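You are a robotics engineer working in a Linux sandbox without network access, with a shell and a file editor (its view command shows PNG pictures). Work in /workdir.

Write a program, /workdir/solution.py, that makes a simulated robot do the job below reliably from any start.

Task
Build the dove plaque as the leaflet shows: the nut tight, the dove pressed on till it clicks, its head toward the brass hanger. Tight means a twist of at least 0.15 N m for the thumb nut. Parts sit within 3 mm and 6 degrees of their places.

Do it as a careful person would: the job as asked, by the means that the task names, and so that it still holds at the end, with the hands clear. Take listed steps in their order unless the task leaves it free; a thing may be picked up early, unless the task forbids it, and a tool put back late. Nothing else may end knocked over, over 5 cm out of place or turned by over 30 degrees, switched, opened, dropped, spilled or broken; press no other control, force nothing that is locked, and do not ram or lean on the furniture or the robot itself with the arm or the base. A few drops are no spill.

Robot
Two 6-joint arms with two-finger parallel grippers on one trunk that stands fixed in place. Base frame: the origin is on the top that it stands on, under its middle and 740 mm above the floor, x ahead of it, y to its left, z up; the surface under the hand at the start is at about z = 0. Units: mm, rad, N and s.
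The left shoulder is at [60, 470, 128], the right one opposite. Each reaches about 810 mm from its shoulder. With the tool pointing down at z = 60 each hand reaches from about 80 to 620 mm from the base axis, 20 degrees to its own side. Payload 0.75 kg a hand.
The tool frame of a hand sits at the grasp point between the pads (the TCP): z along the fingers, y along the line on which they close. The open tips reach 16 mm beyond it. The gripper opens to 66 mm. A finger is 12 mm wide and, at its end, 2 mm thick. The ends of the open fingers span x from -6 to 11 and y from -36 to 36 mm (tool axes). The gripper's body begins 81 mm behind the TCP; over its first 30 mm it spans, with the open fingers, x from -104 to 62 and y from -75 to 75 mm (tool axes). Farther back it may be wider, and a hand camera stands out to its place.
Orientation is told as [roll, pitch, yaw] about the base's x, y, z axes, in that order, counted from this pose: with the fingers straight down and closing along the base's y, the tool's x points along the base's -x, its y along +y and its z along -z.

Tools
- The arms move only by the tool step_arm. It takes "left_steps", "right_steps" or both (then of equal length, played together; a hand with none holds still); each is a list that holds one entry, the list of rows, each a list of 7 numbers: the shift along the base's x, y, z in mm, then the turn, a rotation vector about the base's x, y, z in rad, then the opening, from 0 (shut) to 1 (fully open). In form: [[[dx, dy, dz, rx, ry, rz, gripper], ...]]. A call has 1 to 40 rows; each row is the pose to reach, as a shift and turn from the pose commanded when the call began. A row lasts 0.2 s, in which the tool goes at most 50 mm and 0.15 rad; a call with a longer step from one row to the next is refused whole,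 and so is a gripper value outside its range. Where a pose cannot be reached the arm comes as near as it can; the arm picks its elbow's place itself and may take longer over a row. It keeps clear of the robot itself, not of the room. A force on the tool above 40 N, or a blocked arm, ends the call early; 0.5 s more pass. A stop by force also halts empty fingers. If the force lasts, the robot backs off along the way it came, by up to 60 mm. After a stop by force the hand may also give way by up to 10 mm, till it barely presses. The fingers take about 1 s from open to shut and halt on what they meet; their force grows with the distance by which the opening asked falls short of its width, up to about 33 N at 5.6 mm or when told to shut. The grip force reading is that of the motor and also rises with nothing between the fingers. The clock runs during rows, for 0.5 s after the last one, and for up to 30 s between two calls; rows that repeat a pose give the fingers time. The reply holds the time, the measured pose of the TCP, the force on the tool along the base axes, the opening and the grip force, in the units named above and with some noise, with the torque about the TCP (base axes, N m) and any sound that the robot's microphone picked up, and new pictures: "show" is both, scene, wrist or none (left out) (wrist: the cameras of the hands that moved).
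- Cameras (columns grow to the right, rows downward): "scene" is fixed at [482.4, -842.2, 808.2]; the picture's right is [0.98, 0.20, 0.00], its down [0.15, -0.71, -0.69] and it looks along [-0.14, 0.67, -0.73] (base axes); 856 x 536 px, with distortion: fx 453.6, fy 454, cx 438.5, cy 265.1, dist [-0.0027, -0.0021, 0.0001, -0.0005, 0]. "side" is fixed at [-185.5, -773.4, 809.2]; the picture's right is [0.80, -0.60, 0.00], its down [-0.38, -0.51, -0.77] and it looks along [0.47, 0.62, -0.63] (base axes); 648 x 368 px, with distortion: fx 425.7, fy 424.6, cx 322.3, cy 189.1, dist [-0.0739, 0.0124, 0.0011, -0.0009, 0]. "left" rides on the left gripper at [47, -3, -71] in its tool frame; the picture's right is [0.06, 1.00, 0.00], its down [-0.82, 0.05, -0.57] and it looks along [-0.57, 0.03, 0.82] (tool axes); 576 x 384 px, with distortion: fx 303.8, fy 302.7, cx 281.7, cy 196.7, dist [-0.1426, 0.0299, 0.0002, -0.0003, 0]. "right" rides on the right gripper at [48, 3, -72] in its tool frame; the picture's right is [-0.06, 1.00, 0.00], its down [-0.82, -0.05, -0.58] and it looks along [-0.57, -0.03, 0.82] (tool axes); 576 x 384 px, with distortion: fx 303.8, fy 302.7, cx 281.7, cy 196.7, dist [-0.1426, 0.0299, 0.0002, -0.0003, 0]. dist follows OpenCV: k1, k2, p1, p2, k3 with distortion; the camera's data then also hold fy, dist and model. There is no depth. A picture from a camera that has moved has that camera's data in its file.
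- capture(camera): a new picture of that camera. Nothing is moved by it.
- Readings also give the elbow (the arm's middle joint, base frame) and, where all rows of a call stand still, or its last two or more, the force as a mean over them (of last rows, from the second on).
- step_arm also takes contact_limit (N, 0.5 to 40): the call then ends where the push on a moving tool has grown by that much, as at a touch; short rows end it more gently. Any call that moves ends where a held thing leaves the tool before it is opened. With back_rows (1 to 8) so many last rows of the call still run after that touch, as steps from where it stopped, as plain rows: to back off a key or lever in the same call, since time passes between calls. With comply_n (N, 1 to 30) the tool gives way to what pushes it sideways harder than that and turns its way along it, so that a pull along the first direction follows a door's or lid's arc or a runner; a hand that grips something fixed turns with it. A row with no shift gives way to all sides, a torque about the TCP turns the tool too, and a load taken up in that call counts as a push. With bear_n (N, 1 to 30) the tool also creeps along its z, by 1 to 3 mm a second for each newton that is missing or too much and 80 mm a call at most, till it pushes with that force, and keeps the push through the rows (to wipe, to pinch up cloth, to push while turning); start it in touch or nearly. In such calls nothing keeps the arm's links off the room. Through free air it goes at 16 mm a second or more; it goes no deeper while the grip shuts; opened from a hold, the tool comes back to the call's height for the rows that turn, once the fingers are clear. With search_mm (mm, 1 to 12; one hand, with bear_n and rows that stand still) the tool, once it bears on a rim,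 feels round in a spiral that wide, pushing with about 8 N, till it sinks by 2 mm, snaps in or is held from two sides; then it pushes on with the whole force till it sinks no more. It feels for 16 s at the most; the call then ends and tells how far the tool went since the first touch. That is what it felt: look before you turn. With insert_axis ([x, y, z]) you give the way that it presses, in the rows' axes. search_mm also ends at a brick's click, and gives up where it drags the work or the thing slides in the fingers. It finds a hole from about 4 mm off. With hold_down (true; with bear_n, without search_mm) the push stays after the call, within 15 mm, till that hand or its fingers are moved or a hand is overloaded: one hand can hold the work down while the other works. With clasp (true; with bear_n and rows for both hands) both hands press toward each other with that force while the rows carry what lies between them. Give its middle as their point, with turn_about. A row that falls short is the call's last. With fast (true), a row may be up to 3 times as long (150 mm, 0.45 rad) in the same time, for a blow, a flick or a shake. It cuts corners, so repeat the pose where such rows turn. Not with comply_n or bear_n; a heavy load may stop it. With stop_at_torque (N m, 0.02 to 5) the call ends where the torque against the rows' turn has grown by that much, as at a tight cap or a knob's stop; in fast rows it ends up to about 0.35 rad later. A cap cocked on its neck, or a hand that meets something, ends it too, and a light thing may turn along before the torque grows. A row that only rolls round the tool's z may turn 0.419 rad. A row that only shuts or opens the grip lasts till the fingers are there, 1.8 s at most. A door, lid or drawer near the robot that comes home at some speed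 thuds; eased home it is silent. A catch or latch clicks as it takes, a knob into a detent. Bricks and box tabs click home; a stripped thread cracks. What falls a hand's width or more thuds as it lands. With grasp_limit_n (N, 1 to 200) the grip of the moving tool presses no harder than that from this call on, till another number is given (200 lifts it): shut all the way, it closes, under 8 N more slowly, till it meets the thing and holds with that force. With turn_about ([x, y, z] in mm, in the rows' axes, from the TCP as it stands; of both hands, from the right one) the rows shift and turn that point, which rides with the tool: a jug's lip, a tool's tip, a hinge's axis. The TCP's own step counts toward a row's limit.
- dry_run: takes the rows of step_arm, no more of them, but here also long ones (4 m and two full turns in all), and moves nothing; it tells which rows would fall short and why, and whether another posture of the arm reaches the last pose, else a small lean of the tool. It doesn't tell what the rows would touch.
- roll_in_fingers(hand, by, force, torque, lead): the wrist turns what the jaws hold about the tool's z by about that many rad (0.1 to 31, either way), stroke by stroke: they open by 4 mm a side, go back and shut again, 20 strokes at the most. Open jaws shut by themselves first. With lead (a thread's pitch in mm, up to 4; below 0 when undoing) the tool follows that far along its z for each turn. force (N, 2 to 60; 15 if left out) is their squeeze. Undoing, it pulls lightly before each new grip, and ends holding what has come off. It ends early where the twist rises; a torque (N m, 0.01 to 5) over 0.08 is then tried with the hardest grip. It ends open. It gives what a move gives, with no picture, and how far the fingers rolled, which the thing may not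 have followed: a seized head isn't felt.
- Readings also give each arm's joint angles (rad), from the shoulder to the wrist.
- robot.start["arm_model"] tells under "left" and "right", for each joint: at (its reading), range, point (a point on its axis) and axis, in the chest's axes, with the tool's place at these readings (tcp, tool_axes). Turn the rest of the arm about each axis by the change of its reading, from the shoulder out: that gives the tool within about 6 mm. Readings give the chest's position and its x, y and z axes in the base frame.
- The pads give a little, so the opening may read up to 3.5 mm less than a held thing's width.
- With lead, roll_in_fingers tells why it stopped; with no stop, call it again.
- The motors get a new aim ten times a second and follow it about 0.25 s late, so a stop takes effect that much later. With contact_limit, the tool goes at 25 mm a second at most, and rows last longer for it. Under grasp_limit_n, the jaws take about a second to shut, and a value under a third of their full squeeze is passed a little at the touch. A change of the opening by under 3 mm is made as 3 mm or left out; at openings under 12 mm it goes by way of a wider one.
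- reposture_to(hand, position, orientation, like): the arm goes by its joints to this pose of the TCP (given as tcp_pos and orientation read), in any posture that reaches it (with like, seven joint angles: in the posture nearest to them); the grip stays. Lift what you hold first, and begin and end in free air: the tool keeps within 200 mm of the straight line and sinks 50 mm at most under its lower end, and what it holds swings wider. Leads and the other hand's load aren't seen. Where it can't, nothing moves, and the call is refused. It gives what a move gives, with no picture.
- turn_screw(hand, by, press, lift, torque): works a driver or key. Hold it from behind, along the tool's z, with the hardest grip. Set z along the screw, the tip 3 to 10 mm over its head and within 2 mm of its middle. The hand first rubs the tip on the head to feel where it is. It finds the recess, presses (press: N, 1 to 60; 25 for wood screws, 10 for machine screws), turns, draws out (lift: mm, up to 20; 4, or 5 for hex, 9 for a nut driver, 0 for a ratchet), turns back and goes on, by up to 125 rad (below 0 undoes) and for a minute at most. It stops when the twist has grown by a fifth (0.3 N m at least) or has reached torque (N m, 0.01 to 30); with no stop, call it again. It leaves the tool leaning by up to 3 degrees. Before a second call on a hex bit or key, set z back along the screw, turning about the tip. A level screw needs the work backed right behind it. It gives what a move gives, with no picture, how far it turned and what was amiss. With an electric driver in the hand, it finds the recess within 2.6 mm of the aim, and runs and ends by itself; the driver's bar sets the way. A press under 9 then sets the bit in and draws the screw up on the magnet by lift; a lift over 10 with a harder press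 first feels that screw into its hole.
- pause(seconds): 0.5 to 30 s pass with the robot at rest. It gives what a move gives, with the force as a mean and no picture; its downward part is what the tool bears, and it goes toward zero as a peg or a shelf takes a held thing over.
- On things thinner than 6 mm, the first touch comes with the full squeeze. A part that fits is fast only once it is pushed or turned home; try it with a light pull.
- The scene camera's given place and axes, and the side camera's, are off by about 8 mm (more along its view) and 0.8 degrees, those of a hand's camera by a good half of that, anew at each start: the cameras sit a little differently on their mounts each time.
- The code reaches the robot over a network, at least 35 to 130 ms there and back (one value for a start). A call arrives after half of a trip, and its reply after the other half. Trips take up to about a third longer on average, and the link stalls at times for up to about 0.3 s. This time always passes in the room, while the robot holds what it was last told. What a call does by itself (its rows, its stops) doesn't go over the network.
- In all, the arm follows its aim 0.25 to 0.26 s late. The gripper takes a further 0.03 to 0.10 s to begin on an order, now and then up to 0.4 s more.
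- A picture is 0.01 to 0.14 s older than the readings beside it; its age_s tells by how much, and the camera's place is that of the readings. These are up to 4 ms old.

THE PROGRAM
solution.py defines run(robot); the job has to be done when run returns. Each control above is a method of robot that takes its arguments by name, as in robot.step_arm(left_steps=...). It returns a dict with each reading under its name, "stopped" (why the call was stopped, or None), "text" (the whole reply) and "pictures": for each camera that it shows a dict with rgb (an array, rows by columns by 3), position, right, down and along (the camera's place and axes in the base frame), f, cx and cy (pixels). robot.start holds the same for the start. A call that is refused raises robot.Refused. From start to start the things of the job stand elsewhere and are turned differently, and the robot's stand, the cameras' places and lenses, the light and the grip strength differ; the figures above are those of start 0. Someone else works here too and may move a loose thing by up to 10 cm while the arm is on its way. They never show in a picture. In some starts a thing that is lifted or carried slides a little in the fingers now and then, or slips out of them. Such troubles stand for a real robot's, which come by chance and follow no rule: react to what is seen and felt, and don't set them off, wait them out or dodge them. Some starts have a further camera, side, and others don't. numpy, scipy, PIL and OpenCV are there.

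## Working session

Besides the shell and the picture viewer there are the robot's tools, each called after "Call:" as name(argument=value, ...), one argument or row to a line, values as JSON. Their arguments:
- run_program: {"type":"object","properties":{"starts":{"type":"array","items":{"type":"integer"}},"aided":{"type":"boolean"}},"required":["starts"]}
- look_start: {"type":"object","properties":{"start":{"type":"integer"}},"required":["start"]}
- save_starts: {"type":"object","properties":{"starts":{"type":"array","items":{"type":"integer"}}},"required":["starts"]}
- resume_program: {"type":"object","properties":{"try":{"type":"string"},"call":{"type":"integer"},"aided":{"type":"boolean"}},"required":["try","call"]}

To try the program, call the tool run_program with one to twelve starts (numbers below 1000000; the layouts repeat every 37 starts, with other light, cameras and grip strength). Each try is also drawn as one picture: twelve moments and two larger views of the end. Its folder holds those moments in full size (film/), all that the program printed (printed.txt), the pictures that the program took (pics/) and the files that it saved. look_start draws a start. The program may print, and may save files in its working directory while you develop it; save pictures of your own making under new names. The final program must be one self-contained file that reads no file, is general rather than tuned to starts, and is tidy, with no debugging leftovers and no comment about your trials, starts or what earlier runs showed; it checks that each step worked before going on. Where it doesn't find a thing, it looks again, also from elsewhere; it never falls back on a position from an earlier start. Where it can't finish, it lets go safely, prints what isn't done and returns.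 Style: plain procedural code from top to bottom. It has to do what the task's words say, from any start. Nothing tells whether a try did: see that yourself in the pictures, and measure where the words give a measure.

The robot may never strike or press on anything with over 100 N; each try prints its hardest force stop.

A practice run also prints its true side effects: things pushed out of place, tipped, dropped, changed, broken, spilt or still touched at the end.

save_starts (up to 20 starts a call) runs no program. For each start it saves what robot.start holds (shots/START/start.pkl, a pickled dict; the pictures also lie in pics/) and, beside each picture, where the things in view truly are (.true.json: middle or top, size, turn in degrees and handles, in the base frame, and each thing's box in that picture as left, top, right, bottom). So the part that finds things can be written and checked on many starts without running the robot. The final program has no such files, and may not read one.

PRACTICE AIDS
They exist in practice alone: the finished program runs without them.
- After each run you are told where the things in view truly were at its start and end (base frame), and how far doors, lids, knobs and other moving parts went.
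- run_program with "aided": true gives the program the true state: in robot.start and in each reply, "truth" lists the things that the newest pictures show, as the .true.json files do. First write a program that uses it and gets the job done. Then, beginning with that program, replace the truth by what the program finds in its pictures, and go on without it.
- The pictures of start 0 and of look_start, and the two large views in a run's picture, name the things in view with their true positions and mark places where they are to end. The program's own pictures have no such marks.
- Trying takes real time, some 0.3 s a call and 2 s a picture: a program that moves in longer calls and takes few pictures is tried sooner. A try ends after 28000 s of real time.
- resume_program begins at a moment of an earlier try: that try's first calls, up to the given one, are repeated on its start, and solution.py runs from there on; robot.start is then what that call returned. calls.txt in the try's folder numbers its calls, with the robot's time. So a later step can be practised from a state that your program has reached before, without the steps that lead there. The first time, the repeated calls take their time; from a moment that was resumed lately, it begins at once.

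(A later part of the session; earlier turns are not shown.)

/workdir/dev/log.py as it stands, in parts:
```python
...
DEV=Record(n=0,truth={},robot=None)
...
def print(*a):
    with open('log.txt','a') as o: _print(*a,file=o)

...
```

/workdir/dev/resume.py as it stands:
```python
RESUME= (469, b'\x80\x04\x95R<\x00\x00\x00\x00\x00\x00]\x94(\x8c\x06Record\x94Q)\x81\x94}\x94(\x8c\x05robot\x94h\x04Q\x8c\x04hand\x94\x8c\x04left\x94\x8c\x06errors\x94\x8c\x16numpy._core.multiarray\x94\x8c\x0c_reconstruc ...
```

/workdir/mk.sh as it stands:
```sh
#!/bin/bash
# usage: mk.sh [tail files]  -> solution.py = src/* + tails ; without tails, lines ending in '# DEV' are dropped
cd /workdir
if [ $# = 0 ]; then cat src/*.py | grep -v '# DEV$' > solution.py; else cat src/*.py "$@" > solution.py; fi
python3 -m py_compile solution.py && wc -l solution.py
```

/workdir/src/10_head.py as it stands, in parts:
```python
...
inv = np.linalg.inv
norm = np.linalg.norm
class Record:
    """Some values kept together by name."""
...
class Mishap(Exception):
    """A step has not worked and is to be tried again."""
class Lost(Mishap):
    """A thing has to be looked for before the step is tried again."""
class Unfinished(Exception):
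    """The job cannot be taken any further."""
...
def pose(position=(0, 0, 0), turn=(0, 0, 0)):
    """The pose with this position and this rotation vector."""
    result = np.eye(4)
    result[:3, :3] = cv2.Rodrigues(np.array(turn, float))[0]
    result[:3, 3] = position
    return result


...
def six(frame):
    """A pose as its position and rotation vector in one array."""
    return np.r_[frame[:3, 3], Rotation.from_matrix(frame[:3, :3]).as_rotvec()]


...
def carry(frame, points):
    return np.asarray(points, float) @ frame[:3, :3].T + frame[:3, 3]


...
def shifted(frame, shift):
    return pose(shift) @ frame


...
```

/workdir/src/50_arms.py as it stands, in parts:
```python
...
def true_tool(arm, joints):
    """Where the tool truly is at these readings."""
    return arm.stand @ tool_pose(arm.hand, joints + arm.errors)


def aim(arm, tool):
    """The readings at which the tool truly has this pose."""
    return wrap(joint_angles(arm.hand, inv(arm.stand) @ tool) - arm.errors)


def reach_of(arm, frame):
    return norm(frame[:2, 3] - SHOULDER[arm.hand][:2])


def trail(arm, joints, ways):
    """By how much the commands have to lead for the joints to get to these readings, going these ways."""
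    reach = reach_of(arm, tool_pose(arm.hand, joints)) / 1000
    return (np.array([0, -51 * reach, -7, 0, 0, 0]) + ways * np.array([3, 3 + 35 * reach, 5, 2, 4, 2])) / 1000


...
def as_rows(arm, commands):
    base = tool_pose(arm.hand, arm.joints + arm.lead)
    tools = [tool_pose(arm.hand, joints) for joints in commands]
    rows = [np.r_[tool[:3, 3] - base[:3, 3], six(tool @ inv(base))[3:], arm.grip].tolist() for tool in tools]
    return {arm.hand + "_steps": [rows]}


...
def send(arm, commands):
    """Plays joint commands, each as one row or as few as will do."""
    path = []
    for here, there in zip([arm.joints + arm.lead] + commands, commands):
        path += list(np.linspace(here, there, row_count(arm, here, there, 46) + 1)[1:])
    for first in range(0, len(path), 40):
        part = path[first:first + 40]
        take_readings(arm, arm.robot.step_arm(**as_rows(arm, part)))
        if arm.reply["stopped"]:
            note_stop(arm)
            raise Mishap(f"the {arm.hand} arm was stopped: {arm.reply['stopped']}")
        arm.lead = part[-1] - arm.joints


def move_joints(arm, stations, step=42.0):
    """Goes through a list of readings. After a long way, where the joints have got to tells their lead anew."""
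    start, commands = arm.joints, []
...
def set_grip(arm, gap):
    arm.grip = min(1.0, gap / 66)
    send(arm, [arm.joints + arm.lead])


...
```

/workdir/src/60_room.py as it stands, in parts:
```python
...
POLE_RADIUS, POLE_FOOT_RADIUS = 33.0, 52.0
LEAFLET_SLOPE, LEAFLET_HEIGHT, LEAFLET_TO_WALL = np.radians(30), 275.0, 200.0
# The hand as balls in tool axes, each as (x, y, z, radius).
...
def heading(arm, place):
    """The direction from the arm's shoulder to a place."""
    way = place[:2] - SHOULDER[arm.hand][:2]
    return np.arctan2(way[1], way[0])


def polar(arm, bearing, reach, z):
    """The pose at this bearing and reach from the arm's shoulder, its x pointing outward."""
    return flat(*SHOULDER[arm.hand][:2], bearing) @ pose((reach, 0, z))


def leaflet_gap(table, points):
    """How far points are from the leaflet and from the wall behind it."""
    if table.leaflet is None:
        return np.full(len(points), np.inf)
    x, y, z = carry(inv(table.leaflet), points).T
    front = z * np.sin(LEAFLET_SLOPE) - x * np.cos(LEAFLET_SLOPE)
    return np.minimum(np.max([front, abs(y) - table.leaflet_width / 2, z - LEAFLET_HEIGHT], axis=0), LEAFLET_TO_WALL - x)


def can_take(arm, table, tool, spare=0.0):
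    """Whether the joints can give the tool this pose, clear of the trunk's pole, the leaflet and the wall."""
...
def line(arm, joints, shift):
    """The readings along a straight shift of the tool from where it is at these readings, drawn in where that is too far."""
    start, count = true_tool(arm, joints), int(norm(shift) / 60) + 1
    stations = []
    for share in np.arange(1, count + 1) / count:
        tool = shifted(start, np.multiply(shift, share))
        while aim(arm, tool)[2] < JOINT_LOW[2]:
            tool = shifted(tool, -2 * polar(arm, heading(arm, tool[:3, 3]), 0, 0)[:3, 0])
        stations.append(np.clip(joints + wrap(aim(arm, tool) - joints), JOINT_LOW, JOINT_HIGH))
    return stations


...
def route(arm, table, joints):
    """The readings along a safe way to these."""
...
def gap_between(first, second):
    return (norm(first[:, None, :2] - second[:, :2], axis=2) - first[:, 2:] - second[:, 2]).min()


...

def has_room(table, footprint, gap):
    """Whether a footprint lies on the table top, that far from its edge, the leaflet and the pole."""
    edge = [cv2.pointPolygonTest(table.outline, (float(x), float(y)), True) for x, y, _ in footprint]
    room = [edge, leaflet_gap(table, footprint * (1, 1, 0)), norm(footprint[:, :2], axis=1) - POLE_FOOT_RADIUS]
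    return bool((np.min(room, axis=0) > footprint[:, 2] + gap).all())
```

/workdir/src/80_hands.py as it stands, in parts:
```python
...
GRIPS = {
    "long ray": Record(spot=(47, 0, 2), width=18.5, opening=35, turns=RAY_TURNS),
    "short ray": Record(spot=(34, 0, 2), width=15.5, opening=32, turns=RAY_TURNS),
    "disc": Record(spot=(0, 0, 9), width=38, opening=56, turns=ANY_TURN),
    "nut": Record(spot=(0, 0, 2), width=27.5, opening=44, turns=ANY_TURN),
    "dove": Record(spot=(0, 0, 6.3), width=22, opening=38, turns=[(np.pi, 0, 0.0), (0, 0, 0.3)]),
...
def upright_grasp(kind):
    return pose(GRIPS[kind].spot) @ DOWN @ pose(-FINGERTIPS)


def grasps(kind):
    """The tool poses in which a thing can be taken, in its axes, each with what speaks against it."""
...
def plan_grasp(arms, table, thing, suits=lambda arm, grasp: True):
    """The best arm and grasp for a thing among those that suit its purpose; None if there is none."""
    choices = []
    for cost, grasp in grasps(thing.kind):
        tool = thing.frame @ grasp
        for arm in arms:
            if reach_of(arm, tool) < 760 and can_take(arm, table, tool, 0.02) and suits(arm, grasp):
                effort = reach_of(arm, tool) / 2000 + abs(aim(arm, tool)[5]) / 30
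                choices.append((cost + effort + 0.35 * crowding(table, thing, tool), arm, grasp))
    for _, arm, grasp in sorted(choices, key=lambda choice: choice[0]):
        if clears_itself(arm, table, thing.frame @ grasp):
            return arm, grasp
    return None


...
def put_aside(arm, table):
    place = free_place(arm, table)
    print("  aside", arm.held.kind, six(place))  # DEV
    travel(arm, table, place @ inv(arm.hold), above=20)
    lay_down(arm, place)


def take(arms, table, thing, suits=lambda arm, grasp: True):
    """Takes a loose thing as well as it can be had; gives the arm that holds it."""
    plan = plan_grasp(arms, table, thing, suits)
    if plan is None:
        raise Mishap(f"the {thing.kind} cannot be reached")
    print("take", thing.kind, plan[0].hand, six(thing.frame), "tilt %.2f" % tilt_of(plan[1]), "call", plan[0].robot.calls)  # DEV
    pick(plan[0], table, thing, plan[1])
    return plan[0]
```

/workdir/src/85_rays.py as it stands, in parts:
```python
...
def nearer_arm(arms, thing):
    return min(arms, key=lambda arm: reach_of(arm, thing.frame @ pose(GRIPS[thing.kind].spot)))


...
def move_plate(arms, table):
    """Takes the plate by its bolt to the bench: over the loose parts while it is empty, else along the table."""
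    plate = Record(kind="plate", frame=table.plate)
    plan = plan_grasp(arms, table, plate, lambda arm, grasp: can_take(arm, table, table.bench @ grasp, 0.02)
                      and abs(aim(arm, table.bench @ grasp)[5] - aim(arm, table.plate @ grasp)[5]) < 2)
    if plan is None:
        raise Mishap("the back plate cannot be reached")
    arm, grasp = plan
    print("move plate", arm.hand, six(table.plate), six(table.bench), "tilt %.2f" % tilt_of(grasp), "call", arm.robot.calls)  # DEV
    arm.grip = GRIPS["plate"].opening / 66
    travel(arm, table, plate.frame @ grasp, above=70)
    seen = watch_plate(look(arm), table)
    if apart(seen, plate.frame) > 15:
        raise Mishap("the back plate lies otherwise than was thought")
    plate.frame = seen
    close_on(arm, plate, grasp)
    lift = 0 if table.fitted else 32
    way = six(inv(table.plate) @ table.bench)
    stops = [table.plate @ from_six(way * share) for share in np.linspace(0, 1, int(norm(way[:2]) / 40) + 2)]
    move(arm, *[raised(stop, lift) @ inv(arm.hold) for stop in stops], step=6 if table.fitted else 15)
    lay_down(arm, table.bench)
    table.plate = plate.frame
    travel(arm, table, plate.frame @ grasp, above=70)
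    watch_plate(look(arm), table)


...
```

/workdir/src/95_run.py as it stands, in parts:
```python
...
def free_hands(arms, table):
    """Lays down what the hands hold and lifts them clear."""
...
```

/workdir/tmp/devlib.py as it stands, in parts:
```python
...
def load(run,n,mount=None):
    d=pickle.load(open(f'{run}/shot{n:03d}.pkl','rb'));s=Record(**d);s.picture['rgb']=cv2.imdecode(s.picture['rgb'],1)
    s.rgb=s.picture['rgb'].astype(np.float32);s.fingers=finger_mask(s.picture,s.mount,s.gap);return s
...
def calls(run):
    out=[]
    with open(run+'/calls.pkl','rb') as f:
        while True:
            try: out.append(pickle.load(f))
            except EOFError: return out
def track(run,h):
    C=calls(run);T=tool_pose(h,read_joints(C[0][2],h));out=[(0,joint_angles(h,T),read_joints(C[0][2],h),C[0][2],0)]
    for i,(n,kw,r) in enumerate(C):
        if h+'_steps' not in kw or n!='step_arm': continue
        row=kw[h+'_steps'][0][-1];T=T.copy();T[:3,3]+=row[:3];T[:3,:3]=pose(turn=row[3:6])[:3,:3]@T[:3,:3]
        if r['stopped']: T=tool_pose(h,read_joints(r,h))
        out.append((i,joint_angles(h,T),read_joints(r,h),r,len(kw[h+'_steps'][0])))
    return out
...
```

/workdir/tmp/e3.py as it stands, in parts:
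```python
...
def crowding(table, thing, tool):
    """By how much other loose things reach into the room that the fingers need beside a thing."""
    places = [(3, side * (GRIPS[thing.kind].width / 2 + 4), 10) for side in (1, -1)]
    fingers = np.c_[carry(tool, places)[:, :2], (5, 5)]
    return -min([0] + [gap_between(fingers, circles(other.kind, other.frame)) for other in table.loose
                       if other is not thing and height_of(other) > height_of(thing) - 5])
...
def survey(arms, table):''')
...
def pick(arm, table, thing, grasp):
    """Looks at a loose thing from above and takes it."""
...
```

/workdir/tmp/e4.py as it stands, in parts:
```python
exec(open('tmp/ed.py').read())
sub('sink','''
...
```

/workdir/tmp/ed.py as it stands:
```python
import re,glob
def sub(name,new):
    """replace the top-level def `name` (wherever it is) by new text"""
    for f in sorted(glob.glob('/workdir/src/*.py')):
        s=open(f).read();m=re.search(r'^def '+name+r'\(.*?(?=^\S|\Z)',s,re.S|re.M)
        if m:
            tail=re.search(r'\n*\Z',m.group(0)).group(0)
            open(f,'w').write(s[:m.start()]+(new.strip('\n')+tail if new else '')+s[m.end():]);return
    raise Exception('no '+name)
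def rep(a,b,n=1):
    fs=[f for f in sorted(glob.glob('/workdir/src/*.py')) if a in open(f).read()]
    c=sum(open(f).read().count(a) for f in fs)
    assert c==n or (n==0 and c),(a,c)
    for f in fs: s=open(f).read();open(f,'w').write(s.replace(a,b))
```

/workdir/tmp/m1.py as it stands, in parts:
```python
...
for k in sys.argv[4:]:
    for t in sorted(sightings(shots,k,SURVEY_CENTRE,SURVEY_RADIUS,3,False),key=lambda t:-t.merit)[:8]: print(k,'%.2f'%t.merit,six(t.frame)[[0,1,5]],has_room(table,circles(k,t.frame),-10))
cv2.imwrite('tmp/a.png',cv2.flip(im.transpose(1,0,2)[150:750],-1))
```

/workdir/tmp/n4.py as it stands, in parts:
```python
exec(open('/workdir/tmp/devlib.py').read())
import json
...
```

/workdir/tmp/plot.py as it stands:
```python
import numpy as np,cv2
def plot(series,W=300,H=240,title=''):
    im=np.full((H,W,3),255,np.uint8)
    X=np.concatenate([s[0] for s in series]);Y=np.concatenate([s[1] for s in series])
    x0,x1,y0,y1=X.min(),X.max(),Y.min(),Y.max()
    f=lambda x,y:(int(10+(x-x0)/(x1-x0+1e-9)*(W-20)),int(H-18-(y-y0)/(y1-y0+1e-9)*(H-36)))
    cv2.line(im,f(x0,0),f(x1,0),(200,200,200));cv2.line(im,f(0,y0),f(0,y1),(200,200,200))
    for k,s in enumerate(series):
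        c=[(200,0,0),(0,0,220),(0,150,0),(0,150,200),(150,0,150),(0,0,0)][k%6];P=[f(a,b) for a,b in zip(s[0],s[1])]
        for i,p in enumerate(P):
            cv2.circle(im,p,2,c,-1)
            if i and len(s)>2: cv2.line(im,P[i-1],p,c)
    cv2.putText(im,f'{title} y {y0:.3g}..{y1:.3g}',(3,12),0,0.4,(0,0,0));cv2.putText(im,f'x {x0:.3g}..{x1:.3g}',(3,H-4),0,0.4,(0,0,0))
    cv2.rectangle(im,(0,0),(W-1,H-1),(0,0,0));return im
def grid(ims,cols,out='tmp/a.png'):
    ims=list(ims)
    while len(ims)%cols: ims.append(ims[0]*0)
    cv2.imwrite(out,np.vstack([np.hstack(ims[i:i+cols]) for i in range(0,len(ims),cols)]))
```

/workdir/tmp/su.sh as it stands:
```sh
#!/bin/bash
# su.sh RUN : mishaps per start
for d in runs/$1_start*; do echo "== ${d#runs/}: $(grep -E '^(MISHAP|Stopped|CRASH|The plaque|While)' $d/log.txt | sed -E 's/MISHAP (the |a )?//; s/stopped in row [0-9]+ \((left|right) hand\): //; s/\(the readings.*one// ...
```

```bash
cd /workdir && cat > tmp/tx.py <<'E'
exec(open('/workdir/tmp/devlib.py').read())
import re,collections
C=collections.Counter();ex={}
for d in sorted(glob.glob('runs/'+sys.argv[1])):
    try: cs=calls(d)
    except Exception: continue
    for i,(n,kw,r) in enumerate(cs):
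        if n!='step_arm': continue
        for l in r['text'].split('\n'):
            if re.match(r'(left|right)_\w+( angles)?:|clock|chest',l): continue
            k=re.sub(r'-?\d+\.?\d*|left|right','#',l)[:90];C[k]+=1;ex[k]=(d[5:],i,l[:420],r['stopped'] and 1)
for k,v in C.most_common(30): print(v,*ex[k])
E
python3 tmp/tx.py '02[3-9]*'
```

```text
13675 029_start17 462 left joints allow a turn about the tool's z of: [2.967, -2.967] None
2542 029_start17 456 right_mean force: [4.88, 3.95, 0.1] None
824 026_start3 1068 stops so far: 5, the hardest at 40 N None
12 027_start4 1200 stopped in row 11 (right hand): the torque grew by the amount asked; the commanded pose is now the measured one 1
10 027_start4 1246 heard: snap None
8 026_start3 170 stopped in row 2 (left hand): the force on the tool passed its limit at 40 N (the readings are from after the stop); the commanded pose is now the measured one 1
6 027_start2 519 stopped in row 6 (left hand): the held thing left the tool; the commanded pose is now the measured one 1
3 026_start21 515 right hand out of reach, approached as far as the arm can: row 2 (row 2: the arm would meet the robot's body; short by 3.0 mm and 0.017 rad) None
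```

```bash
cd /workdir && cp -r src old/src7 && cat > tmp/e.py <<'E'
exec(open('tmp/ed.py').read())
sub('clears_itself','''
def clears_itself(arm, table, tool, opening):
    """Whether the robot lets the hand, opened so wide, get to a pose close to its own body with a little room to spare."""
    if reach_of(arm, tool) > 210 and norm(tool[:2, 3]) > 170:
        return True
    if abs(arm.gap - opening - 8) > 3:
        set_grip(arm, opening + 8)
    nearer = shifted(tool, -5 * outward(arm, tool))
    return "fall short" not in arm.robot.dry_run(**as_rows(arm, route(arm, table, aim(arm, nearer))))["text"]
''')
rep('''def leaflet_gap(''','''def outward(arm, frame):
    """The level direction away from the arm's shoulder at a pose."""
    return polar(arm, heading(arm, frame[:3, 3]), 0, 0)[:3, 0]


def leaflet_gap(''')
rep('-2 * polar(arm, heading(arm, tool[:3, 3]), 0, 0)[:3, 0])','-2 * outward(arm, tool))')
rep('clears_itself(arm, table, thing.frame @ grasp)','clears_itself(arm, table, thing.frame @ grasp, GRIPS[thing.kind].opening)')
rep('''        arm.lead = part[-1] - arm.joints
''','''        arm.lead = part[-1] - arm.joints
        if "out of reach" in arm.reply["text"]:
            arm.lead = trail(arm, arm.joints, arm.ways)
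            print("  SHORT", arm.robot.calls, arm.reply["text"].split("out of reach")[1].split(chr(10))[0][-90:])  # DEV
''')
E
python3 tmp/e.py; cat > dev/t_near.py <<'E'

def next_step(arms,table):
    free_hands(arms,table)
    if not table.known: return survey(arms,table)
    r=lambda t:reach_of(nearer_arm(arms,t),t.frame@pose(GRIPS[t.kind].spot))
    near=[t for t in table.loose if r(t)<175 or r(t)>590 or norm(carry(t.frame,GRIPS[t.kind].spot)[:2])<160]
    if not near: raise Unfinished('test done')
    put_aside(take(arms,table,near[0]),table)
E
./mk.sh dev/log.py dev/t_near.py
```

```text
2095 solution.py
```

Call:
run_program(
  starts=[3,27,20,23,30],
  aided=true,
)

```text
start 3: the program ran to its end; ended at 251 s after 464 calls; force stops 0; side effects: none; picture: runs/034_start3/film.png
truly, at the start (base frame, mm): back plate middle [371.0, -60.0, 31.0], turned -76.0 degrees; long ray middle [346.0, 133.0, 6.0], turned 5.0 degrees; long ray middle [126.0, 149.0, 6.0], turned -27.0 degrees; long ray middle [431.0, 95.0, 6.0], turned -164.0 degrees; long ray middle [163.0, -53.0, 6.0], turned -107.0 degrees; long ray middle [353.0, 192.0, 6.0], turned 10.0 degrees; long ray middle [300.0, 282.0, 6.0], turned -1.0 degrees; short ray middle [210.0, -216.0, 6.0], turned -58.0 degrees; short ray middle [421.0, -196.0, 6.0], turned 2.0 degrees; short ray middle [354.0, -498.0, 6.0], turned 137.0 degrees; short ray middle [181.0, -421.0, 6.0], turned -94.0 degrees; short ray middle [282.0, -341.0, 6.0], turned -15.0 degrees; short ray middle [379.0, -336.0, 6.0], turned 83.0 degrees; clamp disc middle [661.0, -425.0, 9.0], turned 24.0 degrees; thumb nut middle [448.0, -448.0, 6.0], turned 8.0 degrees; wooden dove middle [103.0, 303.0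, 9.0], turned -149.0 degrees
truly, at the end (base frame, mm): back plate middle [371.0, -60.0, 31.0], turned -76.0 degrees; long ray middle [346.0, 133.0, 6.0], turned 5.0 degrees; long ray middle [126.0, 149.0, 6.0], turned -27.0 degrees; long ray middle [431.0, 95.0, 6.0], turned -164.0 degrees; long ray middle [163.0, -53.0, 6.0], turned -107.0 degrees; long ray middle [353.0, 192.0, 6.0], turned 10.0 degrees; long ray middle [300.0, 282.0, 6.0], turned -1.0 degrees; short ray middle [210.0, -216.0, 6.0], turned -58.0 degrees; short ray middle [421.0, -196.0, 6.0], turned 2.0 degrees; short ray middle [354.0, -498.0, 6.0], turned 137.0 degrees; short ray middle [284.0, -401.0, 6.0], turned -26.0 degrees; short ray middle [282.0, -341.0, 6.0], turned -15.0 degrees; short ray middle [379.0, -336.0, 6.0], turned 83.0 degrees; clamp disc middle [573.0, -434.0, 9.0], turned 27.0 degrees; thumb nut middle [448.0, -448.0, 6.0], turned 8.0 degrees; wooden dove middle [-2.0, 254.0, 9.0], turned -153.0 degrees

start 27: the program ran to its end; ended at 414 s after 4429 calls; force stops 0; side effects: none; picture: runs/034_start27/film.png
truly, at the start (base frame, mm): back plate middle [236.0, -13.0, 31.0], turned -102.0 degrees; long ray middle [48.0, 105.0, 6.0], turned -145.0 degrees; long ray middle [80.0, 329.0, 6.0], turned -26.0 degrees; long ray middle [235.0, 318.0, 6.0], turned 1.0 degrees; long ray middle [369.0, 138.0, 6.0], turned -150.0 degrees; long ray middle [401.0, 325.0, 6.0], turned -36.0 degrees; long ray middle [281.0, 254.0, 6.0], turned 177.0 degrees; short ray middle [340.0, -177.0, 6.0], turned -18.0 degrees; short ray middle [-44.0, -158.0, 6.0], turned -52.0 degrees; short ray middle [325.0, -451.0, 6.0], turned 83.0 degrees; short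 ray middle [252.0, -186.0, 6.0], turned 105.0 degrees; short ray middle [33.0, -346.0, 6.0], turned -11.0 degrees; short ray middle [472.0, -285.0, 6.0], turned 2.0 degrees; clamp disc middle [209.0, -371.0, 9.0], turned 97.0 degrees; thumb nut middle [160.0, -248.0, 6.0], turned -113.0 degrees; wooden dove middle [446.0, 464.0, 9.0], turned 23.0 degrees
truly, at the end (base frame, mm): back plate middle [236.0, -13.0, 31.0], turned -102.0 degrees; long ray middle [64.0, 212.0, 6.0], turned 139.0 degrees; long ray middle [131.0, 249.0, 6.0], turned -27.0 degrees; long ray middle [235.0, 318.0, 6.0], turned 1.0 degrees; long ray middle [369.0, 138.0, 6.0], turned -150.0 degrees; long ray middle [401.0, 325.0, 6.0], turned -36.0 degrees; long ray middle [281.0, 254.0, 6.0], turned 177.0 degrees; short ray middle [340.0, -177.0, 6.0], turned -18.0 degrees; short ray middle [-44.0, -158.0, 6.0], turned -52.0 degrees; short ray middle [325.0, -451.0, 6.0], turned 83.0 degrees; short ray middle [252.0, -186.0, 6.0], turned 105.0 degrees; short ray middle [33.0, -346.0, 6.0], turned -11.0 degrees; short ray middle [472.0, -285.0, 6.0], turned 2.0 degrees; clamp disc middle [209.0, -371.0, 9.0], turned 97.0 degrees; thumb nut middle [160.0, -248.0, 6.0], turned -113.0 degrees; wooden dove middle [446.0, 464.0, 9.0], turned 23.0 degrees

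start 20: the program ran to its end; ended at 218 s after 149 calls; force stops 0; side effects: none; picture: runs/034_start20/film.png
truly, at the start (base frame, mm): back plate middle [213.0, -64.0, 31.0], turned 96.0 degrees; long ray middle [187.0, 128.0, 6.0], turned -158.0 degrees; long ray middle [103.0, 311.0, 6.0], turned 33.0 degrees; long ray middle [183.0, 200.0, 6.0], turned -8.0 degrees; long ray middle [322.0, 131.0, 6.0], turned -26.0 degrees; long ray middle [480.0, 91.0, 6.0], turned -80.0 degrees; long ray middle [400.0, 197.0, 6.0], turned -1.0 degrees; short ray middle [198.0, -258.0, 6.0], turned 91.0 degrees; short ray middle [276.0, -267.0, 6.0], turned -124.0 degrees; short ray middle [306.0, -427.0, 6.0], turned 133.0 degrees; short ray middle [357.0, -326.0, 6.0], turned -162.0 degrees; short ray middle [193.0, -359.0, 6.0], turned -96.0 degrees; short ray middle [56.0, -258.0, 6.0], turned -64.0 degrees; clamp disc middle [322.0, -567.0, 9.0], turned 49.0 degrees; thumb nut middle [185.0, -473.0, 6.0], turned 117.0 degrees; wooden dove middle [279.0, 387.0, 9.0], turned 133.0 degrees
truly, at the end (base frame, mm): back plate middle [213.0, -64.0, 31.0], turned 96.0 degrees; long ray middle [187.0, 128.0, 6.0], turned -158.0 degrees; long ray middle [46.0, 233.0, 6.0], turned -95.0 degrees; long ray middle [183.0, 200.0, 6.0], turned -8.0 degrees; long ray middle [322.0, 131.0, 6.0], turned -26.0 degrees; long ray middle [480.0, 91.0, 6.0], turned -80.0 degrees; long ray middle [400.0, 197.0, 6.0], turned -1.0 degrees; short ray middle [198.0, -258.0, 6.0], turned 91.0 degrees; short ray middle [276.0, -267.0, 6.0], turned -124.0 degrees; short ray middle [306.0, -427.0, 6.0], turned 133.0 degrees; short ray middle [357.0, -326.0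, 6.0], turned -162.0 degrees; short ray middle [128.0, -247.0, 6.0], turned 118.0 degrees; short ray middle [56.0, -258.0, 6.0], turned -64.0 degrees; clamp disc middle [322.0, -567.0, 9.0], turned 49.0 degrees; thumb nut middle [258.0, -345.0, 6.0], turned 104.0 degrees; wooden dove middle [279.0, 387.0, 9.0], turned 133.0 degrees

start 23: the program ran to its end; ended at 563 s after 3284 calls; force stops 0; side effects: none; picture: runs/034_start23/film.png
truly, at the start (base frame, mm): back plate middle [338.0, -24.0, 31.0], turned -103.0 degrees; long ray middle [217.0, 195.0, 6.0], turned 105.0 degrees; long ray middle [632.0, 249.0, 6.0], turned 23.0 degrees; long ray middle [246.0, 304.0, 6.0], turned -32.0 degrees; long ray middle [388.0, 147.0, 6.0], turned -33.0 degrees; long ray middle [501.0, 186.0, 6.0], turned -14.0 degrees; long ray middle [499.0, 286.0, 6.0], turned -16.0 degrees; short ray middle [134.0, 29.0, 6.0], turned -89.0 degrees; short ray middle [110.0, -101.0, 6.0], turned 142.0 degrees; short ray middle [101.0, -257.0, 6.0], turned 166.0 degrees; short ray middle [200.0, -274.0, 6.0], turned -47.0 degrees; short ray middle [396.0, -253.0, 6.0], turned -109.0 degrees; short ray middle [151.0, -366.0, 6.0], turned 173.0 degrees; clamp disc middle [365.0, -440.0, 9.0], turned 126.0 degrees; thumb nut middle [305.0, -216.0, 6.0], turned -162.0 degrees; wooden dove middle [323.0, 429.0, 9.0], turned -114.0 degrees
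truly, at the end (base frame, mm): back plate middle [338.0, -24.0, 31.0], turned -103.0 degrees; long ray middle [217.0, 195.0, 6.0], turned 105.0 degrees; long ray middle [560.0, 375.0, 6.0], turned 81.0 degrees; long ray middle [246.0, 304.0, 6.0], turned -32.0 degrees; long ray middle [388.0, 147.0, 6.0], turned -33.0 degrees; long ray middle [501.0, 186.0, 6.0], turned -14.0 degrees; long ray middle [499.0, 286.0, 6.0], turned -16.0 degrees; short ray middle [156.0, 153.0, 6.0], turned 64.0 degrees; short ray middle [105.0, -175.0, 6.0], turned -142.0 degrees; short ray middle [101.0, -257.0, 6.0], turned 166.0 degrees; short ray middle [200.0, -274.0, 6.0], turned -47.0 degrees; short ray middle [396.0, -253.0, 6.0], turned -109.0 degrees; short ray middle [248.0, -363.0, 6.0], turned -104.0 degrees; clamp disc middle [365.0, -440.0, 9.0], turned 126.0 degrees; thumb nut middle [305.0, -216.0, 6.0], turned -162.0 degrees; wooden dove middle [323.0, 429.0, 9.0], turned -114.0 degrees

start 30: the program ran to its end; ended at 246 s after 127 calls; force stops 0; side effects: none; picture: runs/034_start30/film.png
truly, at the start (base frame, mm): back plate middle [214.0, 6.0, 31.0], turned -177.0 degrees; long ray middle [360.0, 182.0, 6.0], turned -2.0 degrees; long ray middle [310.0, 229.0, 6.0], turned 1.0 degrees; long ray middle [249.0, 293.0, 6.0], turned -154.0 degrees; long ray middle [500.0, 135.0, 6.0], turned -79.0 degrees; long ray middle [387.0, 304.0, 6.0], turned 37.0 degrees; long ray middle [572.0, 336.0, 6.0], turned 74.0 degrees; short ray middle [381.0, 98.0, 6.0], turned 25.0 degrees; short ray middle [205.0, -241.0, 6.0], turned 146.0 degrees; short ray middle [160.0, -355.0, 6.0], turned -93.0 degrees; short ray middle [403.0, -66.0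, 6.0], turned 105.0 degrees; short ray middle [518.0, 0.0, 6.0], turned -88.0 degrees; short ray middle [303.0, -229.0, 6.0], turned 98.0 degrees; clamp disc middle [456.0, -519.0, 9.0], turned -118.0 degrees; thumb nut middle [311.0, -452.0, 6.0], turned -65.0 degrees; wooden dove middle [438.0, 489.0, 9.0], turned -64.0 degrees
truly, at the end (base frame, mm): back plate middle [214.0, 6.0, 31.0], turned -177.0 degrees; long ray middle [360.0, 182.0, 6.0], turned -2.0 degrees; long ray middle [310.0, 229.0, 6.0], turned 1.0 degrees; long ray middle [249.0, 293.0, 6.0], turned -154.0 degrees; long ray middle [500.0, 135.0, 6.0], turned -79.0 degrees; long ray middle [387.0, 304.0, 6.0], turned 37.0 degrees; long ray middle [572.0, 336.0, 6.0], turned 74.0 degrees; short ray middle [381.0, 98.0, 6.0], turned 25.0 degrees; short ray middle [205.0, -241.0, 6.0], turned 146.0 degrees; short ray middle [241.0, -396.0, 6.0], turned -98.0 degrees; short ray middle [403.0, -66.0, 6.0], turned 105.0 degrees; short ray middle [522.0, 247.0, 6.0], turned -26.0 degrees; short ray middle [303.0, -229.0, 6.0], turned 98.0 degrees; clamp disc middle [456.0, -519.0, 9.0], turned -118.0 degrees; thumb nut middle [311.0, -452.0, 6.0], turned -65.0 degrees; wooden dove middle [438.0, 489.0, 9.0], turned -64.0 degrees
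```

```bash
cd /workdir && tmp/su.sh 034 | cut -c1-400; for s in 3 27 23; do echo == $s; grep -vE '^(CK|calib|survey)' runs/034_start$s/log.txt | cut -c1-170 | awk '!s[substr($0,1,42)]++' | head -48; done
```

```text
== 034_start20: Stopped, because test done. ;
== 034_start23: short cannot be reached@533;short cannot be reached@808;short cannot be reached@1083;short cannot be reached@1358;short cannot be reached@1633;short cannot be reached@1908;short cannot be reached@2183;short cannot be reached@2458;short cannot be reached@2733;short cannot be reached@3008;short cannot be reached@3283;Stopped, because the short cannot be reached. ;
== 034_start27: short cannot be reached@538;short cannot be reached@927;short cannot be reached@1316;short cannot be reached@1705;short cannot be reached@2094;short cannot be reached@2483;short cannot be reached@2872;short cannot be reached@3261;short cannot be reached@3650;short cannot be reached@4039;short cannot be reached@4428;Stopped, because the short cannot be reached. ;
== 034_start3: Stopped, because test done. ;
== 034_start30: fingers did not shut on the short@93;Stopped, because test done. ;
== 3
take disc right [ 657.3  -418.63    1.04    0.     -0.     -0.01] tilt 0.15 call 59
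  see disc 29 share 0.94 n 228 [ -0.95  -0.52   0.32  -1.48   0.67 -12.55]
  fingers [np.float64(28.0), np.float64(28.0)]
  down [-0.3   0.69 -0.57] reach 599 0.7
  gap 36.0 [-0.1   0.38 -0.65]
  aside disc [ 568.37 -429.24    0.      0.      0.      0.08]
take short ray right [ 177.79 -381.59    0.11    0.     -0.     -1.63] tilt 0.42 call 433
  see short ray 30 share 0.73 n 98 [ 0.39  1.47  0.32 -0.25 -0.54 -0.99]
  askew short ray 30 share 0.74 n 176 tilt 0.04 [ 176.79 -416.9     5.6 ] TRUE short z 6.0 tilt 0 r 393.6
  fingers [np.float64(17.0), np.float64(17.0)]
  down [-2.48 -1.98 -0.17] reach 150 9.2
  gap 12.2 [-2.87 -2.38 -0.86]
  aside short ray [ 248.17 -381.95    0.      0.      0.     -0.48]
take dove left [ 95.72 302.73   0.51   0.    -0.    -1.  ] tilt 0.00 call 450
  see dove 32 share 0.82 n 169 [ -0.14  -1.21  -0.57  -0.41   0.81 -10.9 ]
  fingers [np.float64(19.0), np.float64(19.0)]
  down [-0.02  1.43 -0.58] reach 174 7.2
  gap 21.6 [-0.59  1.14 -0.55]
  aside dove [ -9.99 250.91   0.     0.     0.    -1.08]
Stopped, because test done. Not done: 6 x long ray to be put on; 6 x short ray to be put on; 1 x disc to be put on; 1 x nut to be put on; 1 x dove to be put on; the nut t
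== 27
take long ray left [ 94.01 134.28  -0.07   0.    -0.    -2.53] tilt 0.00 call 63
  see long ray 30 share 0.93 n 129 [-0.    0.5  -0.97 -0.    1.78 -0.22]
  fingers [np.float64(19.0), np.float64(19.0)]
  down [-0.41 -1.   -0.14] reach 364 3.8
  gap 18.8 [-0.22 -0.81 -1.44]
  aside long ray [106.92 172.34   0.     0.     0.     2.36]
take long ray left [ 33.4  350.41   0.13   0.     0.    -0.44] tilt 0.30 call 136
  see long ray 31 share 0.98 n 139 [ 0.72 -0.25 -0.62  0.06  1.16  2.04]
  fingers [np.float64(21.0), np.float64(21.0)]
  down [-1.42  5.12  0.41] reach 148 6.7
  gap 18.0 [-2.38  4.77 -0.46]
  aside long ray [ 84.26 271.36   0.     0.     0.    -0.48]
MISHAP the short ray cannot be reached call 538
Stopped, because the short ray cannot be reached. Not done: 6 x long ray to be put on; 6 x short ray to be put on; 1 x disc to be put on; 1 x nut to be put on; 1 x dove t
== 23
take long ray left [583.45 228.55  -0.31  -0.     0.     0.4 ] tilt 0.15 call 61
  see long ray 30 share 0.81 n 94 [-0.01 -0.23  0.89  0.11 -2.72 -3.69]
  fingers [np.float64(17.5), np.float64(17.5)]
  down [-0.09  0.77 -1.88] reach 610 -0.1
  gap 18.5 [ 0.01 -0.62 -1.88]
  aside long ray [551.85 322.36   0.     0.     0.     1.4 ]
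take short ray left [135.79  64.74   0.     0.     0.    -1.56] tilt 0.00 call 78
  see short ray 31 share 0.96 n 97 [-1.76 -0.52  0.64 -0.02 -0.73  2.77]
  fingers [np.float64(16.0), np.float64(16.0)]
  down [-0.13 -0.22 -2.28] reach 447 3.8
  gap 15.1 [-0.13 -0.32 -2.48]
  aside short ray [141.24 118.46   0.     0.     0.     1.12]
take short ray right [ 140.05 -125.07    0.25    0.     -0.      2.47] tilt 0.00 call 93
  see short ray 32 share 1.00 n 102 [-0.55 -0.92 -0.12  0.    0.86  2.45]
  down [ 0.42  1.7  -0.06] reach 372 3.7
  gap 15.1 [ 0.22  1.6  -0.56]
  aside short ray [ 137.88 -153.56    0.     -0.     -0.     -2.48]
take short ray right [ 189.55 -371.18    0.13    0.      0.      3.02] tilt 0.70 call 245
  see short ray 33 share 1.00 n 50 [-1.15 -0.71  0.11  0.36 -0.21  9.65]
  fingers [np.float64(19.5), np.float64(19.5)]
  down [-3.43 -2.54  0.16] reach 148 3.8
  gap 15.3 [-3.93 -2.34 -0.45]
  aside short ray [ 263.91 -315.05    0.     -0.     -0.     -1.84]
MISHAP the short ray cannot be reached call 533
Stopped, because the short ray cannot be reached. Not done: 6 x long ray to be put on; 6 x short ray to be put on; 1 x disc to be put on; 1 x nut to be put on; 1 x dove t
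```

```bash
cd /workdir && cat > tmp/dr.py <<'E'
exec(open('/workdir/tmp/devlib.py').read())
import re,collections
C=calls('runs/'+sys.argv[1]);a,b=int(sys.argv[2]),int(sys.argv[3])
K=collections.Counter();ex={}
for i in range(a,b):
    n,kw,r=C[i]
    if n!='dry_run': print(i,n,r['right_tcp_pos'],r['right_finger_gap']);continue
    N=len(list(kw.values())[0][0]);k=(N,re.sub(r'short by.*','',r['text'])[22:100]);K[k]+=1
for k,v in K.most_common(14): print(v,k)
E
python3 tmp/dr.py 034_start23 533 808; python3 tmp/dr.py 034_start27 538 927;  python3 tmp/dr.py 034_start3 80 433; grep -A8 'take short ray left' runs/034_start30/log.txt | cut -c1-150
```

```text
211 (5, 'short: row 3, 4, 5 (row 3: joint 6 at its end (1 is at the shoulder); ')
64 (5, "short: row 3, 4, 5 (row 3: the arm would meet the robot's body; ")
216 (3, "short: row 2, 3 (row 2: the arm would meet the robot's body; ")
172 (3, "short: row 1, 2, 3 (row 1: the arm would meet the robot's body; ")
1 (3, 'short: row 1, 2, 3 (row 1: joint 6 at its end (1 is at the shoulder); ')
196 (11, "short: row 10, 11 (row 10: the arm would meet the robot's body; ")
115 (12, "short: row 11, 12 (row 11: the arm would meet the robot's body; ")
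15 (12, "short: row 10, 11, 12 (row 10: the arm would meet the robot's body; ")
9 (11, "short: row 9, 10, 11 (row 9: the arm would meet the robot's body; ")
6 (11, 'short: row 7, 8, 9, 10, 11 (row 7: joint 6 at its end (1 is at the shoulder); ')
6 (10, "short: row 9, 10 (row 9: the arm would meet the robot's body; ")
3 (11, "short: row 11 (row 11: the arm would meet the robot's body; ")
2 (12, 'short: row 7, 8, 9, 10, 11, 12 (row 7: joint 6 at its end (1 is at the shoulde')
1 (10, "short: row 10 (row 10: the arm would meet the robot's body; ")
take short ray left [521.27  40.47   0.05   0.    -0.    -1.53] tilt 0.50 call 62
  see short ray 30 share 0.99 n 85 [-1.36 -0.08  0.89 -0.08 -1.81 -2.14]
  fingers [np.float64(17.0), np.float64(16.0)]
  down [0.02 0.07 0.62] reach 650 4.0
  gap 14.6 [0.23 0.27 0.53]
  aside short ray [490.66 267.25   0.     0.     0.    -0.44]
CK 74 0 t 174.1
take short ray right [ 168.64 -316.81    0.19   -0.     -0.     -1.62] tilt 0.00 call 86
  see short ray 31 share 0.95 n 111 [-0.91  0.92  0.53 -0.01 -0.8  -4.32]
```

```bash
cd /workdir && cat >> tmp/devlib.py <<'E'
import io
def ck(run,c=None):
    f=sorted(glob.glob(f'runs/{run}/ck*.pkl'))[-1] if c is None else f'runs/{run}/ck{c:04d}.pkl'
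    class U(pickle.Unpickler):
        def persistent_load(s,p): return Record(calls=0) if p=='robot' else Record
    return U(open(f,'rb')).load()[:2]
E
cat > tmp/n5.py <<'E'
exec(open('/workdir/tmp/devlib.py').read())
for run in('034_start23','034_start27'):
    arms,table=ck(run)
    r=lambda t:reach_of(nearer_arm(arms,t),t.frame@pose(GRIPS[t.kind].spot))
    t=[t for t in table.loose if r(t)<175 or r(t)>590 or norm(carry(t.frame,GRIPS[t.kind].spot)[:2])<160][0];print(six(t.frame),r(t))
    arm=arms[1];print(arm.tool[:3,3],arm.joints)
    G=[(c,g) for c,g in grasps(t.kind) if can_take(arm,table,t.frame@g,.02)];G.sort(key=lambda x:x[0])
    for c,g in G[::len(G)//6]:
        T=t.frame@g;print('%.2f'%c,'lean %.2f'%-(T[:3,2]@outward(arm,T)),aim(arm,T),[(int(reach_of(arm,true_tool(arm,q))),int(true_tool(arm,q)[2,3]),round(q[2],2).item()) for q in route(arm,table,aim(arm,T))])
    print(max(-((t.frame@g)[:3,2]@outward(arm,t.frame@g)) for c,g in G))
E
python3 tmp/n5.py; python3 -c "
import cv2
a=cv2.imread('shots/27/pics/000_scene.png');print(a.shape);cv2.imwrite('tmp/a.png',a)"; tail -22 runs/034_start30/log.txt | cut -c1-150
```

```text
[ -40.77 -417.92   -0.11    0.      0.     -3.12] 144.23644191217636
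[ 253.4 -348.7   41.2] [ 0.82  0.26  2.11 -0.3   1.49  2.82]
0.00 lean -0.00 [ 2.78 -0.42  2.76  0.    0.81 -0.37] [(228, 73, 2.09), (228, 104, 2.05), (147, 105, 2.56), (147, 61, 2.67), (147, 17, 2.76)]
1.70 lean -0.10 [ 2.97 -0.52  2.83 -0.18  0.78 -0.46] [(228, 73, 2.09), (228, 104, 2.05), (144, 105, 2.61), (144, 62, 2.73), (144, 19, 2.83)]
2.00 lean -0.14 [ 2.33 -0.48  2.83  0.42  0.83 -1.8 ] [(228, 73, 2.09), (228, 104, 2.05), (143, 104, 2.63), (143, 62, 2.74), (143, 19, 2.83)]
2.35 lean -0.14 [ 2.76 -0.45  2.79  0.1   0.68 -0.46] [(228, 73, 2.09), (228, 104, 2.05), (168, 105, 2.58), (168, 61, 2.69), (168, 18, 2.79)]
2.65 lean 0.20 [ 2.62 -0.33  2.71  0.06  0.99 -0.58] [(228, 73, 2.09), (228, 104, 2.05), (127, 105, 2.52), (127, 62, 2.63), (127, 19, 2.71)]
2.95 lean 0.01 [ 2.18 -0.42  2.79  0.36  0.98 -1.18] [(228, 73, 2.09), (228, 104, 2.05), (124, 105, 2.6), (124, 63, 2.71), (124, 22, 2.79)]
3.50 lean -0.35 [ 2.03 -0.39  2.89  0.8   0.86  1.5 ] [(228, 73, 2.09), (228, 104, 2.05), (159, 105, 2.71), (159, 62, 2.81), (159, 20, 2.89)]
0.6826966097452806
[  -0.05 -341.5     0.17   -0.     -0.     -0.2 ] 124.70563220011861
[ 234.57 -351.7   171.77] [ 0.58 -0.47  2.22  0.04  1.43 -0.02]
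0.00 lean 0.00 [ 1.74 -0.53  2.83  0.03  0.88  1.96] [(123, 105, 2.61), (123, 61, 2.73), (123, 18, 2.83)]
1.74 lean 0.08 [ 1.28 -0.35  2.76  0.35  1.    1.16] [(124, 105, 2.57), (124, 62, 2.68), (124, 19, 2.76)]
2.10 lean 0.09 [ 1.04 -0.17  2.71  0.47  1.12  1.03] [(124, 104, 2.56), (124, 62, 2.65), (124, 20, 2.71)]
2.45 lean 0.01 [ 1.23 -0.42  2.8   0.39  1.    1.94] [(122, 105, 2.61), (122, 63, 2.71), (122, 21, 2.8)]
2.70 lean -0.12 [ 2.11 -0.58  2.86 -0.12  0.8  -0.72] [(136, 104, 2.64), (136, 62, 2.76), (136, 20, 2.86)]
3.00 lean 0.25 [ 1.77 -0.22  2.63  0.17  1.05 -1.25] [(142, 105, 2.47), (142, 63, 2.56), (142, 21, 2.63)]
3.70 lean 0.41 [ 2.15  0.07  2.55 -0.28  1.28 -0.68] [(123, 105, 2.44), (123, 62, 2.51), (123, 19, 2.55)]
0.6782133268825112
(536, 856, 3)
CK 0 0 t 0.0
calibration 14 cost 26.7 [1.36 1.12 1.29 2.14 1.32 1.58 1.33 2.57 1.3  1.69 1.56 1.23 0.84 1.88]
survey [('long', 0.96), ('long', 0.96), ('long', 0.94), ('long', 0.9), ('long', 0.88), ('disc', 0.98), ('long', 0.87), ('nut', 0.97), ('dove', 0.93), 
CK 62 0 t 140.2
take short ray left [521.27  40.47   0.05   0.    -0.    -1.53] tilt 0.50 call 62
  see short ray 30 share 0.99 n 85 [-1.36 -0.08  0.89 -0.08 -1.81 -2.14]
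  fingers [np.float64(17.0), np.float64(16.0)]
  down [0.02 0.07 0.62] reach 650 4.0
  gap 14.6 [0.23 0.27 0.53]
  aside short ray [490.66 267.25   0.     0.     0.    -0.44]
CK 74 0 t 174.1
take short ray right [ 168.64 -316.81    0.19   -0.     -0.     -1.62] tilt 0.00 call 86
  see short ray 31 share 0.95 n 111 [-0.91  0.92  0.53 -0.01 -0.8  -4.32]
  fingers [np.float64(16.0), np.float64(16.0)]
  down [-2.1  -0.85  0.21] reach 179 6.9
  gap 0.0 [-2.43 -1.24 -0.11]
MISHAP the fingers did not shut on the short ray call 93
CK 93 0 t 189.4
  plate 41 share 0.98 n 1250 [-0.5  -2.86  0.99 -1.58  0.11 -1.53]
survey [('long', 0.96), ('long', 0.95), ('long', 0.94), ('long', 0.94), ('long', 0.93), ('long', 0.92), ('disc', 0.97), ('nut', 0.96), ('shor', 0.94),
CK 125 0 t 230.9
Stopped, because test done. Not done: 6 x long ray to be put on; 6 x short ray to be put on; 1 x disc to be put on; 1 x nut to be put on; 1 x dove to 
```

View /workdir/tmp/a.png

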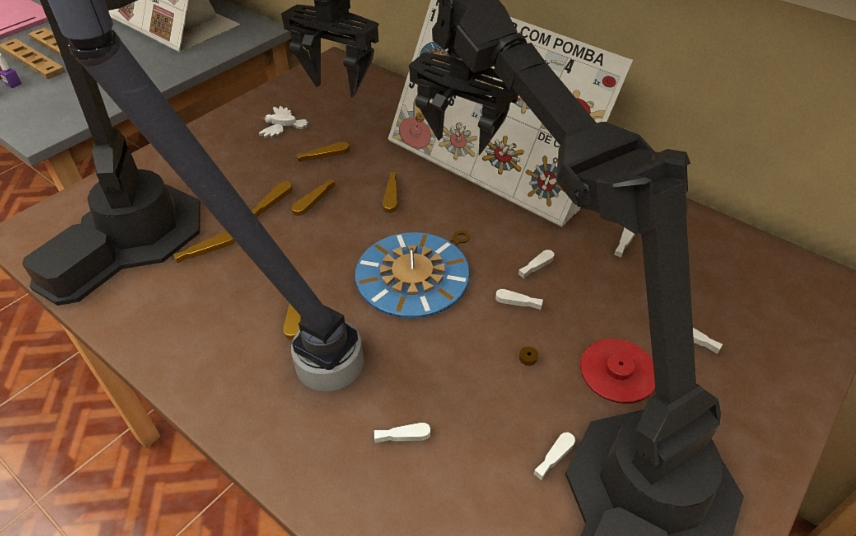

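```bash
cd /workdir && cat > tmp/e.py <<'E'
exec(open('tmp/ed.py').read())
sub('clears_itself','''
def cramp(arm, tool, opening):
    """About how much nearer to the arm's own foot the tips or the roots of the open fingers come than the robot allows."""
    return max(max(0, least - reach_of(arm, tool @ pose((x, side * opening / 2, z))))
               for x, z, least in ((3, 16, 124), (-12, -49, 156)) for side in (1, -1))


def clears_itself(arm, table, tool, opening, spare):
    """Whether the robot lets the hand, opened so wide, get to a pose close to its own body with so much room to spare."""
    if reach_of(arm, tool) > 210 and norm(tool[:2, 3]) > 170:
        return True
    if abs(arm.gap - opening) > 3:
        set_grip(arm, opening)
    stations = [arm.joints] + route(arm, table, aim(arm, shifted(tool, -spare * outward(arm, tool))))
    path = [joints for here, there in zip(stations, stations[1:])
            for joints in np.linspace(here, there, int(abs(there - here).max()) + 2)[1:]]
    return "fall short" not in arm.robot.dry_run(**as_rows(arm, path))["text"]
''')
sub('plan_grasp','''
def plan_grasp(arms, table, thing, suits):
    """The best arm and grasp for a thing among those that suit its purpose."""
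    opening, choices = GRIPS[thing.kind].opening + 8, []
    for cost, grasp in grasps(thing.kind):
        tool = thing.frame @ grasp
        for arm in arms:
            if reach_of(arm, tool) < 760 and can_take(arm, table, tool, 0.02) and suits(arm, grasp):
                effort = reach_of(arm, tool) / 2000 + abs(aim(arm, tool)[5]) / 30 + 0.2 * cramp(arm, tool, opening)
                choices.append((cost + effort + 0.35 * crowding(table, thing, tool), arm, grasp))
    for spare in (5, -3):
        for _, arm, grasp in sorted(choices, key=lambda choice: choice[0])[:40]:
            if clears_itself(arm, table, thing.frame @ grasp, opening, spare):
                return arm, grasp
    raise Lost(f"the {thing.kind} cannot be reached")
''')
sub('take','''
def take(arms, table, thing, suits=lambda arm, grasp: True):
    """Takes a loose thing as well as it can be had; gives the arm that holds it."""
    arm, grasp = plan_grasp(arms, table, thing, suits)
    print("take", thing.kind, arm.hand, six(thing.frame), six(inv(upright_grasp(thing.kind)) @ grasp), "call", arm.robot.calls)  # DEV
    pick(arm, table, thing, grasp)
    return arm
''')
rep('''    plan = plan_grasp(arms, table, plate, lambda arm, grasp: can_take(arm, table, table.bench @ grasp, 0.02)
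                      and abs(aim(arm, table.bench @ grasp)[5] - aim(arm, table.plate @ grasp)[5]) < 2)
    if plan is None:
        raise Mishap("the back plate cannot be reached")
    arm, grasp = plan
''','''    arm, grasp = plan_grasp(arms, table, plate, lambda arm, grasp: can_take(arm, table, table.bench @ grasp, 0.02)
                            and abs(aim(arm, table.bench @ grasp)[5] - aim(arm, table.plate @ grasp)[5]) < 2)
''')
sub('has_room','''
def has_room(table, footprint, gap):
    """Whether a footprint lies on the table top, that far from its edge, the leaflet and the robot's feet."""
    edge = [cv2.pointPolygonTest(table.outline, (float(x), float(y)), True) for x, y, _ in footprint]
    room = np.minimum(edge, leaflet_gap(table, footprint * (1, 1, 0))) - footprint[:, 2]
    return min(room.min(), gap_between(footprint, ROBOT_FEET)) > gap
''')
rep('''LEAFLET_SLOPE, LEAF''','''# What the robot stands on, as circles (x, y, radius): the pole's foot, and each arm's foot with the box behind it.
ROBOT_FEET = np.array([(0, 0, POLE_FOOT_RADIUS), (60, 470, 100), (-60, 470, 80), (60, -470, 100), (-60, -470, 80)])
LEAFLET_SLOPE, LEAF''')
E
python3 tmp/e.py; ./mk.sh dev/log.py dev/t_near.py; grep survey runs/034_start23/log.txt; cat tmp/m1.py
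```

```text
2101 solution.py
survey [('long', 0.96), ('long', 0.96), ('long', 0.94), ('long', 0.92), ('long', 0.92), ('long', 0.91), ('disc', 0.97), ('shor', 0.94), ('nut', 0.94), ('shor', 0.93), ('dove', 0.93), ('shor', 0.89), ('shor', 0.85), ('shor', 0.83), ('shor', 0.65)] [420.71 -89.18   0.     0.     0.    -0.24]
exec(open('/workdir/tmp/devlib.py').read())
# m1.py RUN a b : mosaic and sightings
run='runs/'+sys.argv[1];shots=[load(run,n) for n in range(int(sys.argv[2]),int(sys.argv[3]))]
s=shots[-1];table=Record(plate=s.plate,fitted=[Record(kind=k,seat=t) for k,t in s.fitted])
map_table(shots,table);half,step=466,1.5
line_=np.arange(-half,half+1)*step;x,y=np.meshgrid(300+line_,line_);P=np.dstack([x,y,0*x+5]);M=np.zeros((*x.shape,3));W=np.zeros(x.shape)
for s in shots:
    p=carry(inv(s.camera),P).astype(np.float32);px=project(s.picture,p);w=((1-sample(colour_maps(s)[FINGER],px,outside=1))*(p[...,2]>20)*sharpness(s,P))
    M+=w[...,None]*sample(s.rgb,px);W+=w
im=(M/(W[...,None]+1e-6)).astype(np.uint8)[...,::-1].copy();to=lambda p:np.round((np.asarray(p)[...,:2]-(300,0))/step+half).astype(np.int32)
cv2.polylines(im,[to(table.outline)],True,(0,255,0))
for t in list_loose(shots,table): cv2.polylines(im,[to(carry(t.frame,np.insert(MODELS[t.kind][0].corners,2,0,axis=1)))],True,(255,255,0))
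for k in sys.argv[4:]:
    for t in sorted(sightings(shots,k,SURVEY_CENTRE,SURVEY_RADIUS,3,False),key=lambda t:-t.merit)[:8]: print(k,'%.2f'%t.merit,six(t.frame)[[0,1,5]],has_room(table,circles(k,t.frame),-10))
cv2.imwrite('tmp/a.png',cv2.flip(im.transpose(1,0,2)[150:750],-1))
```

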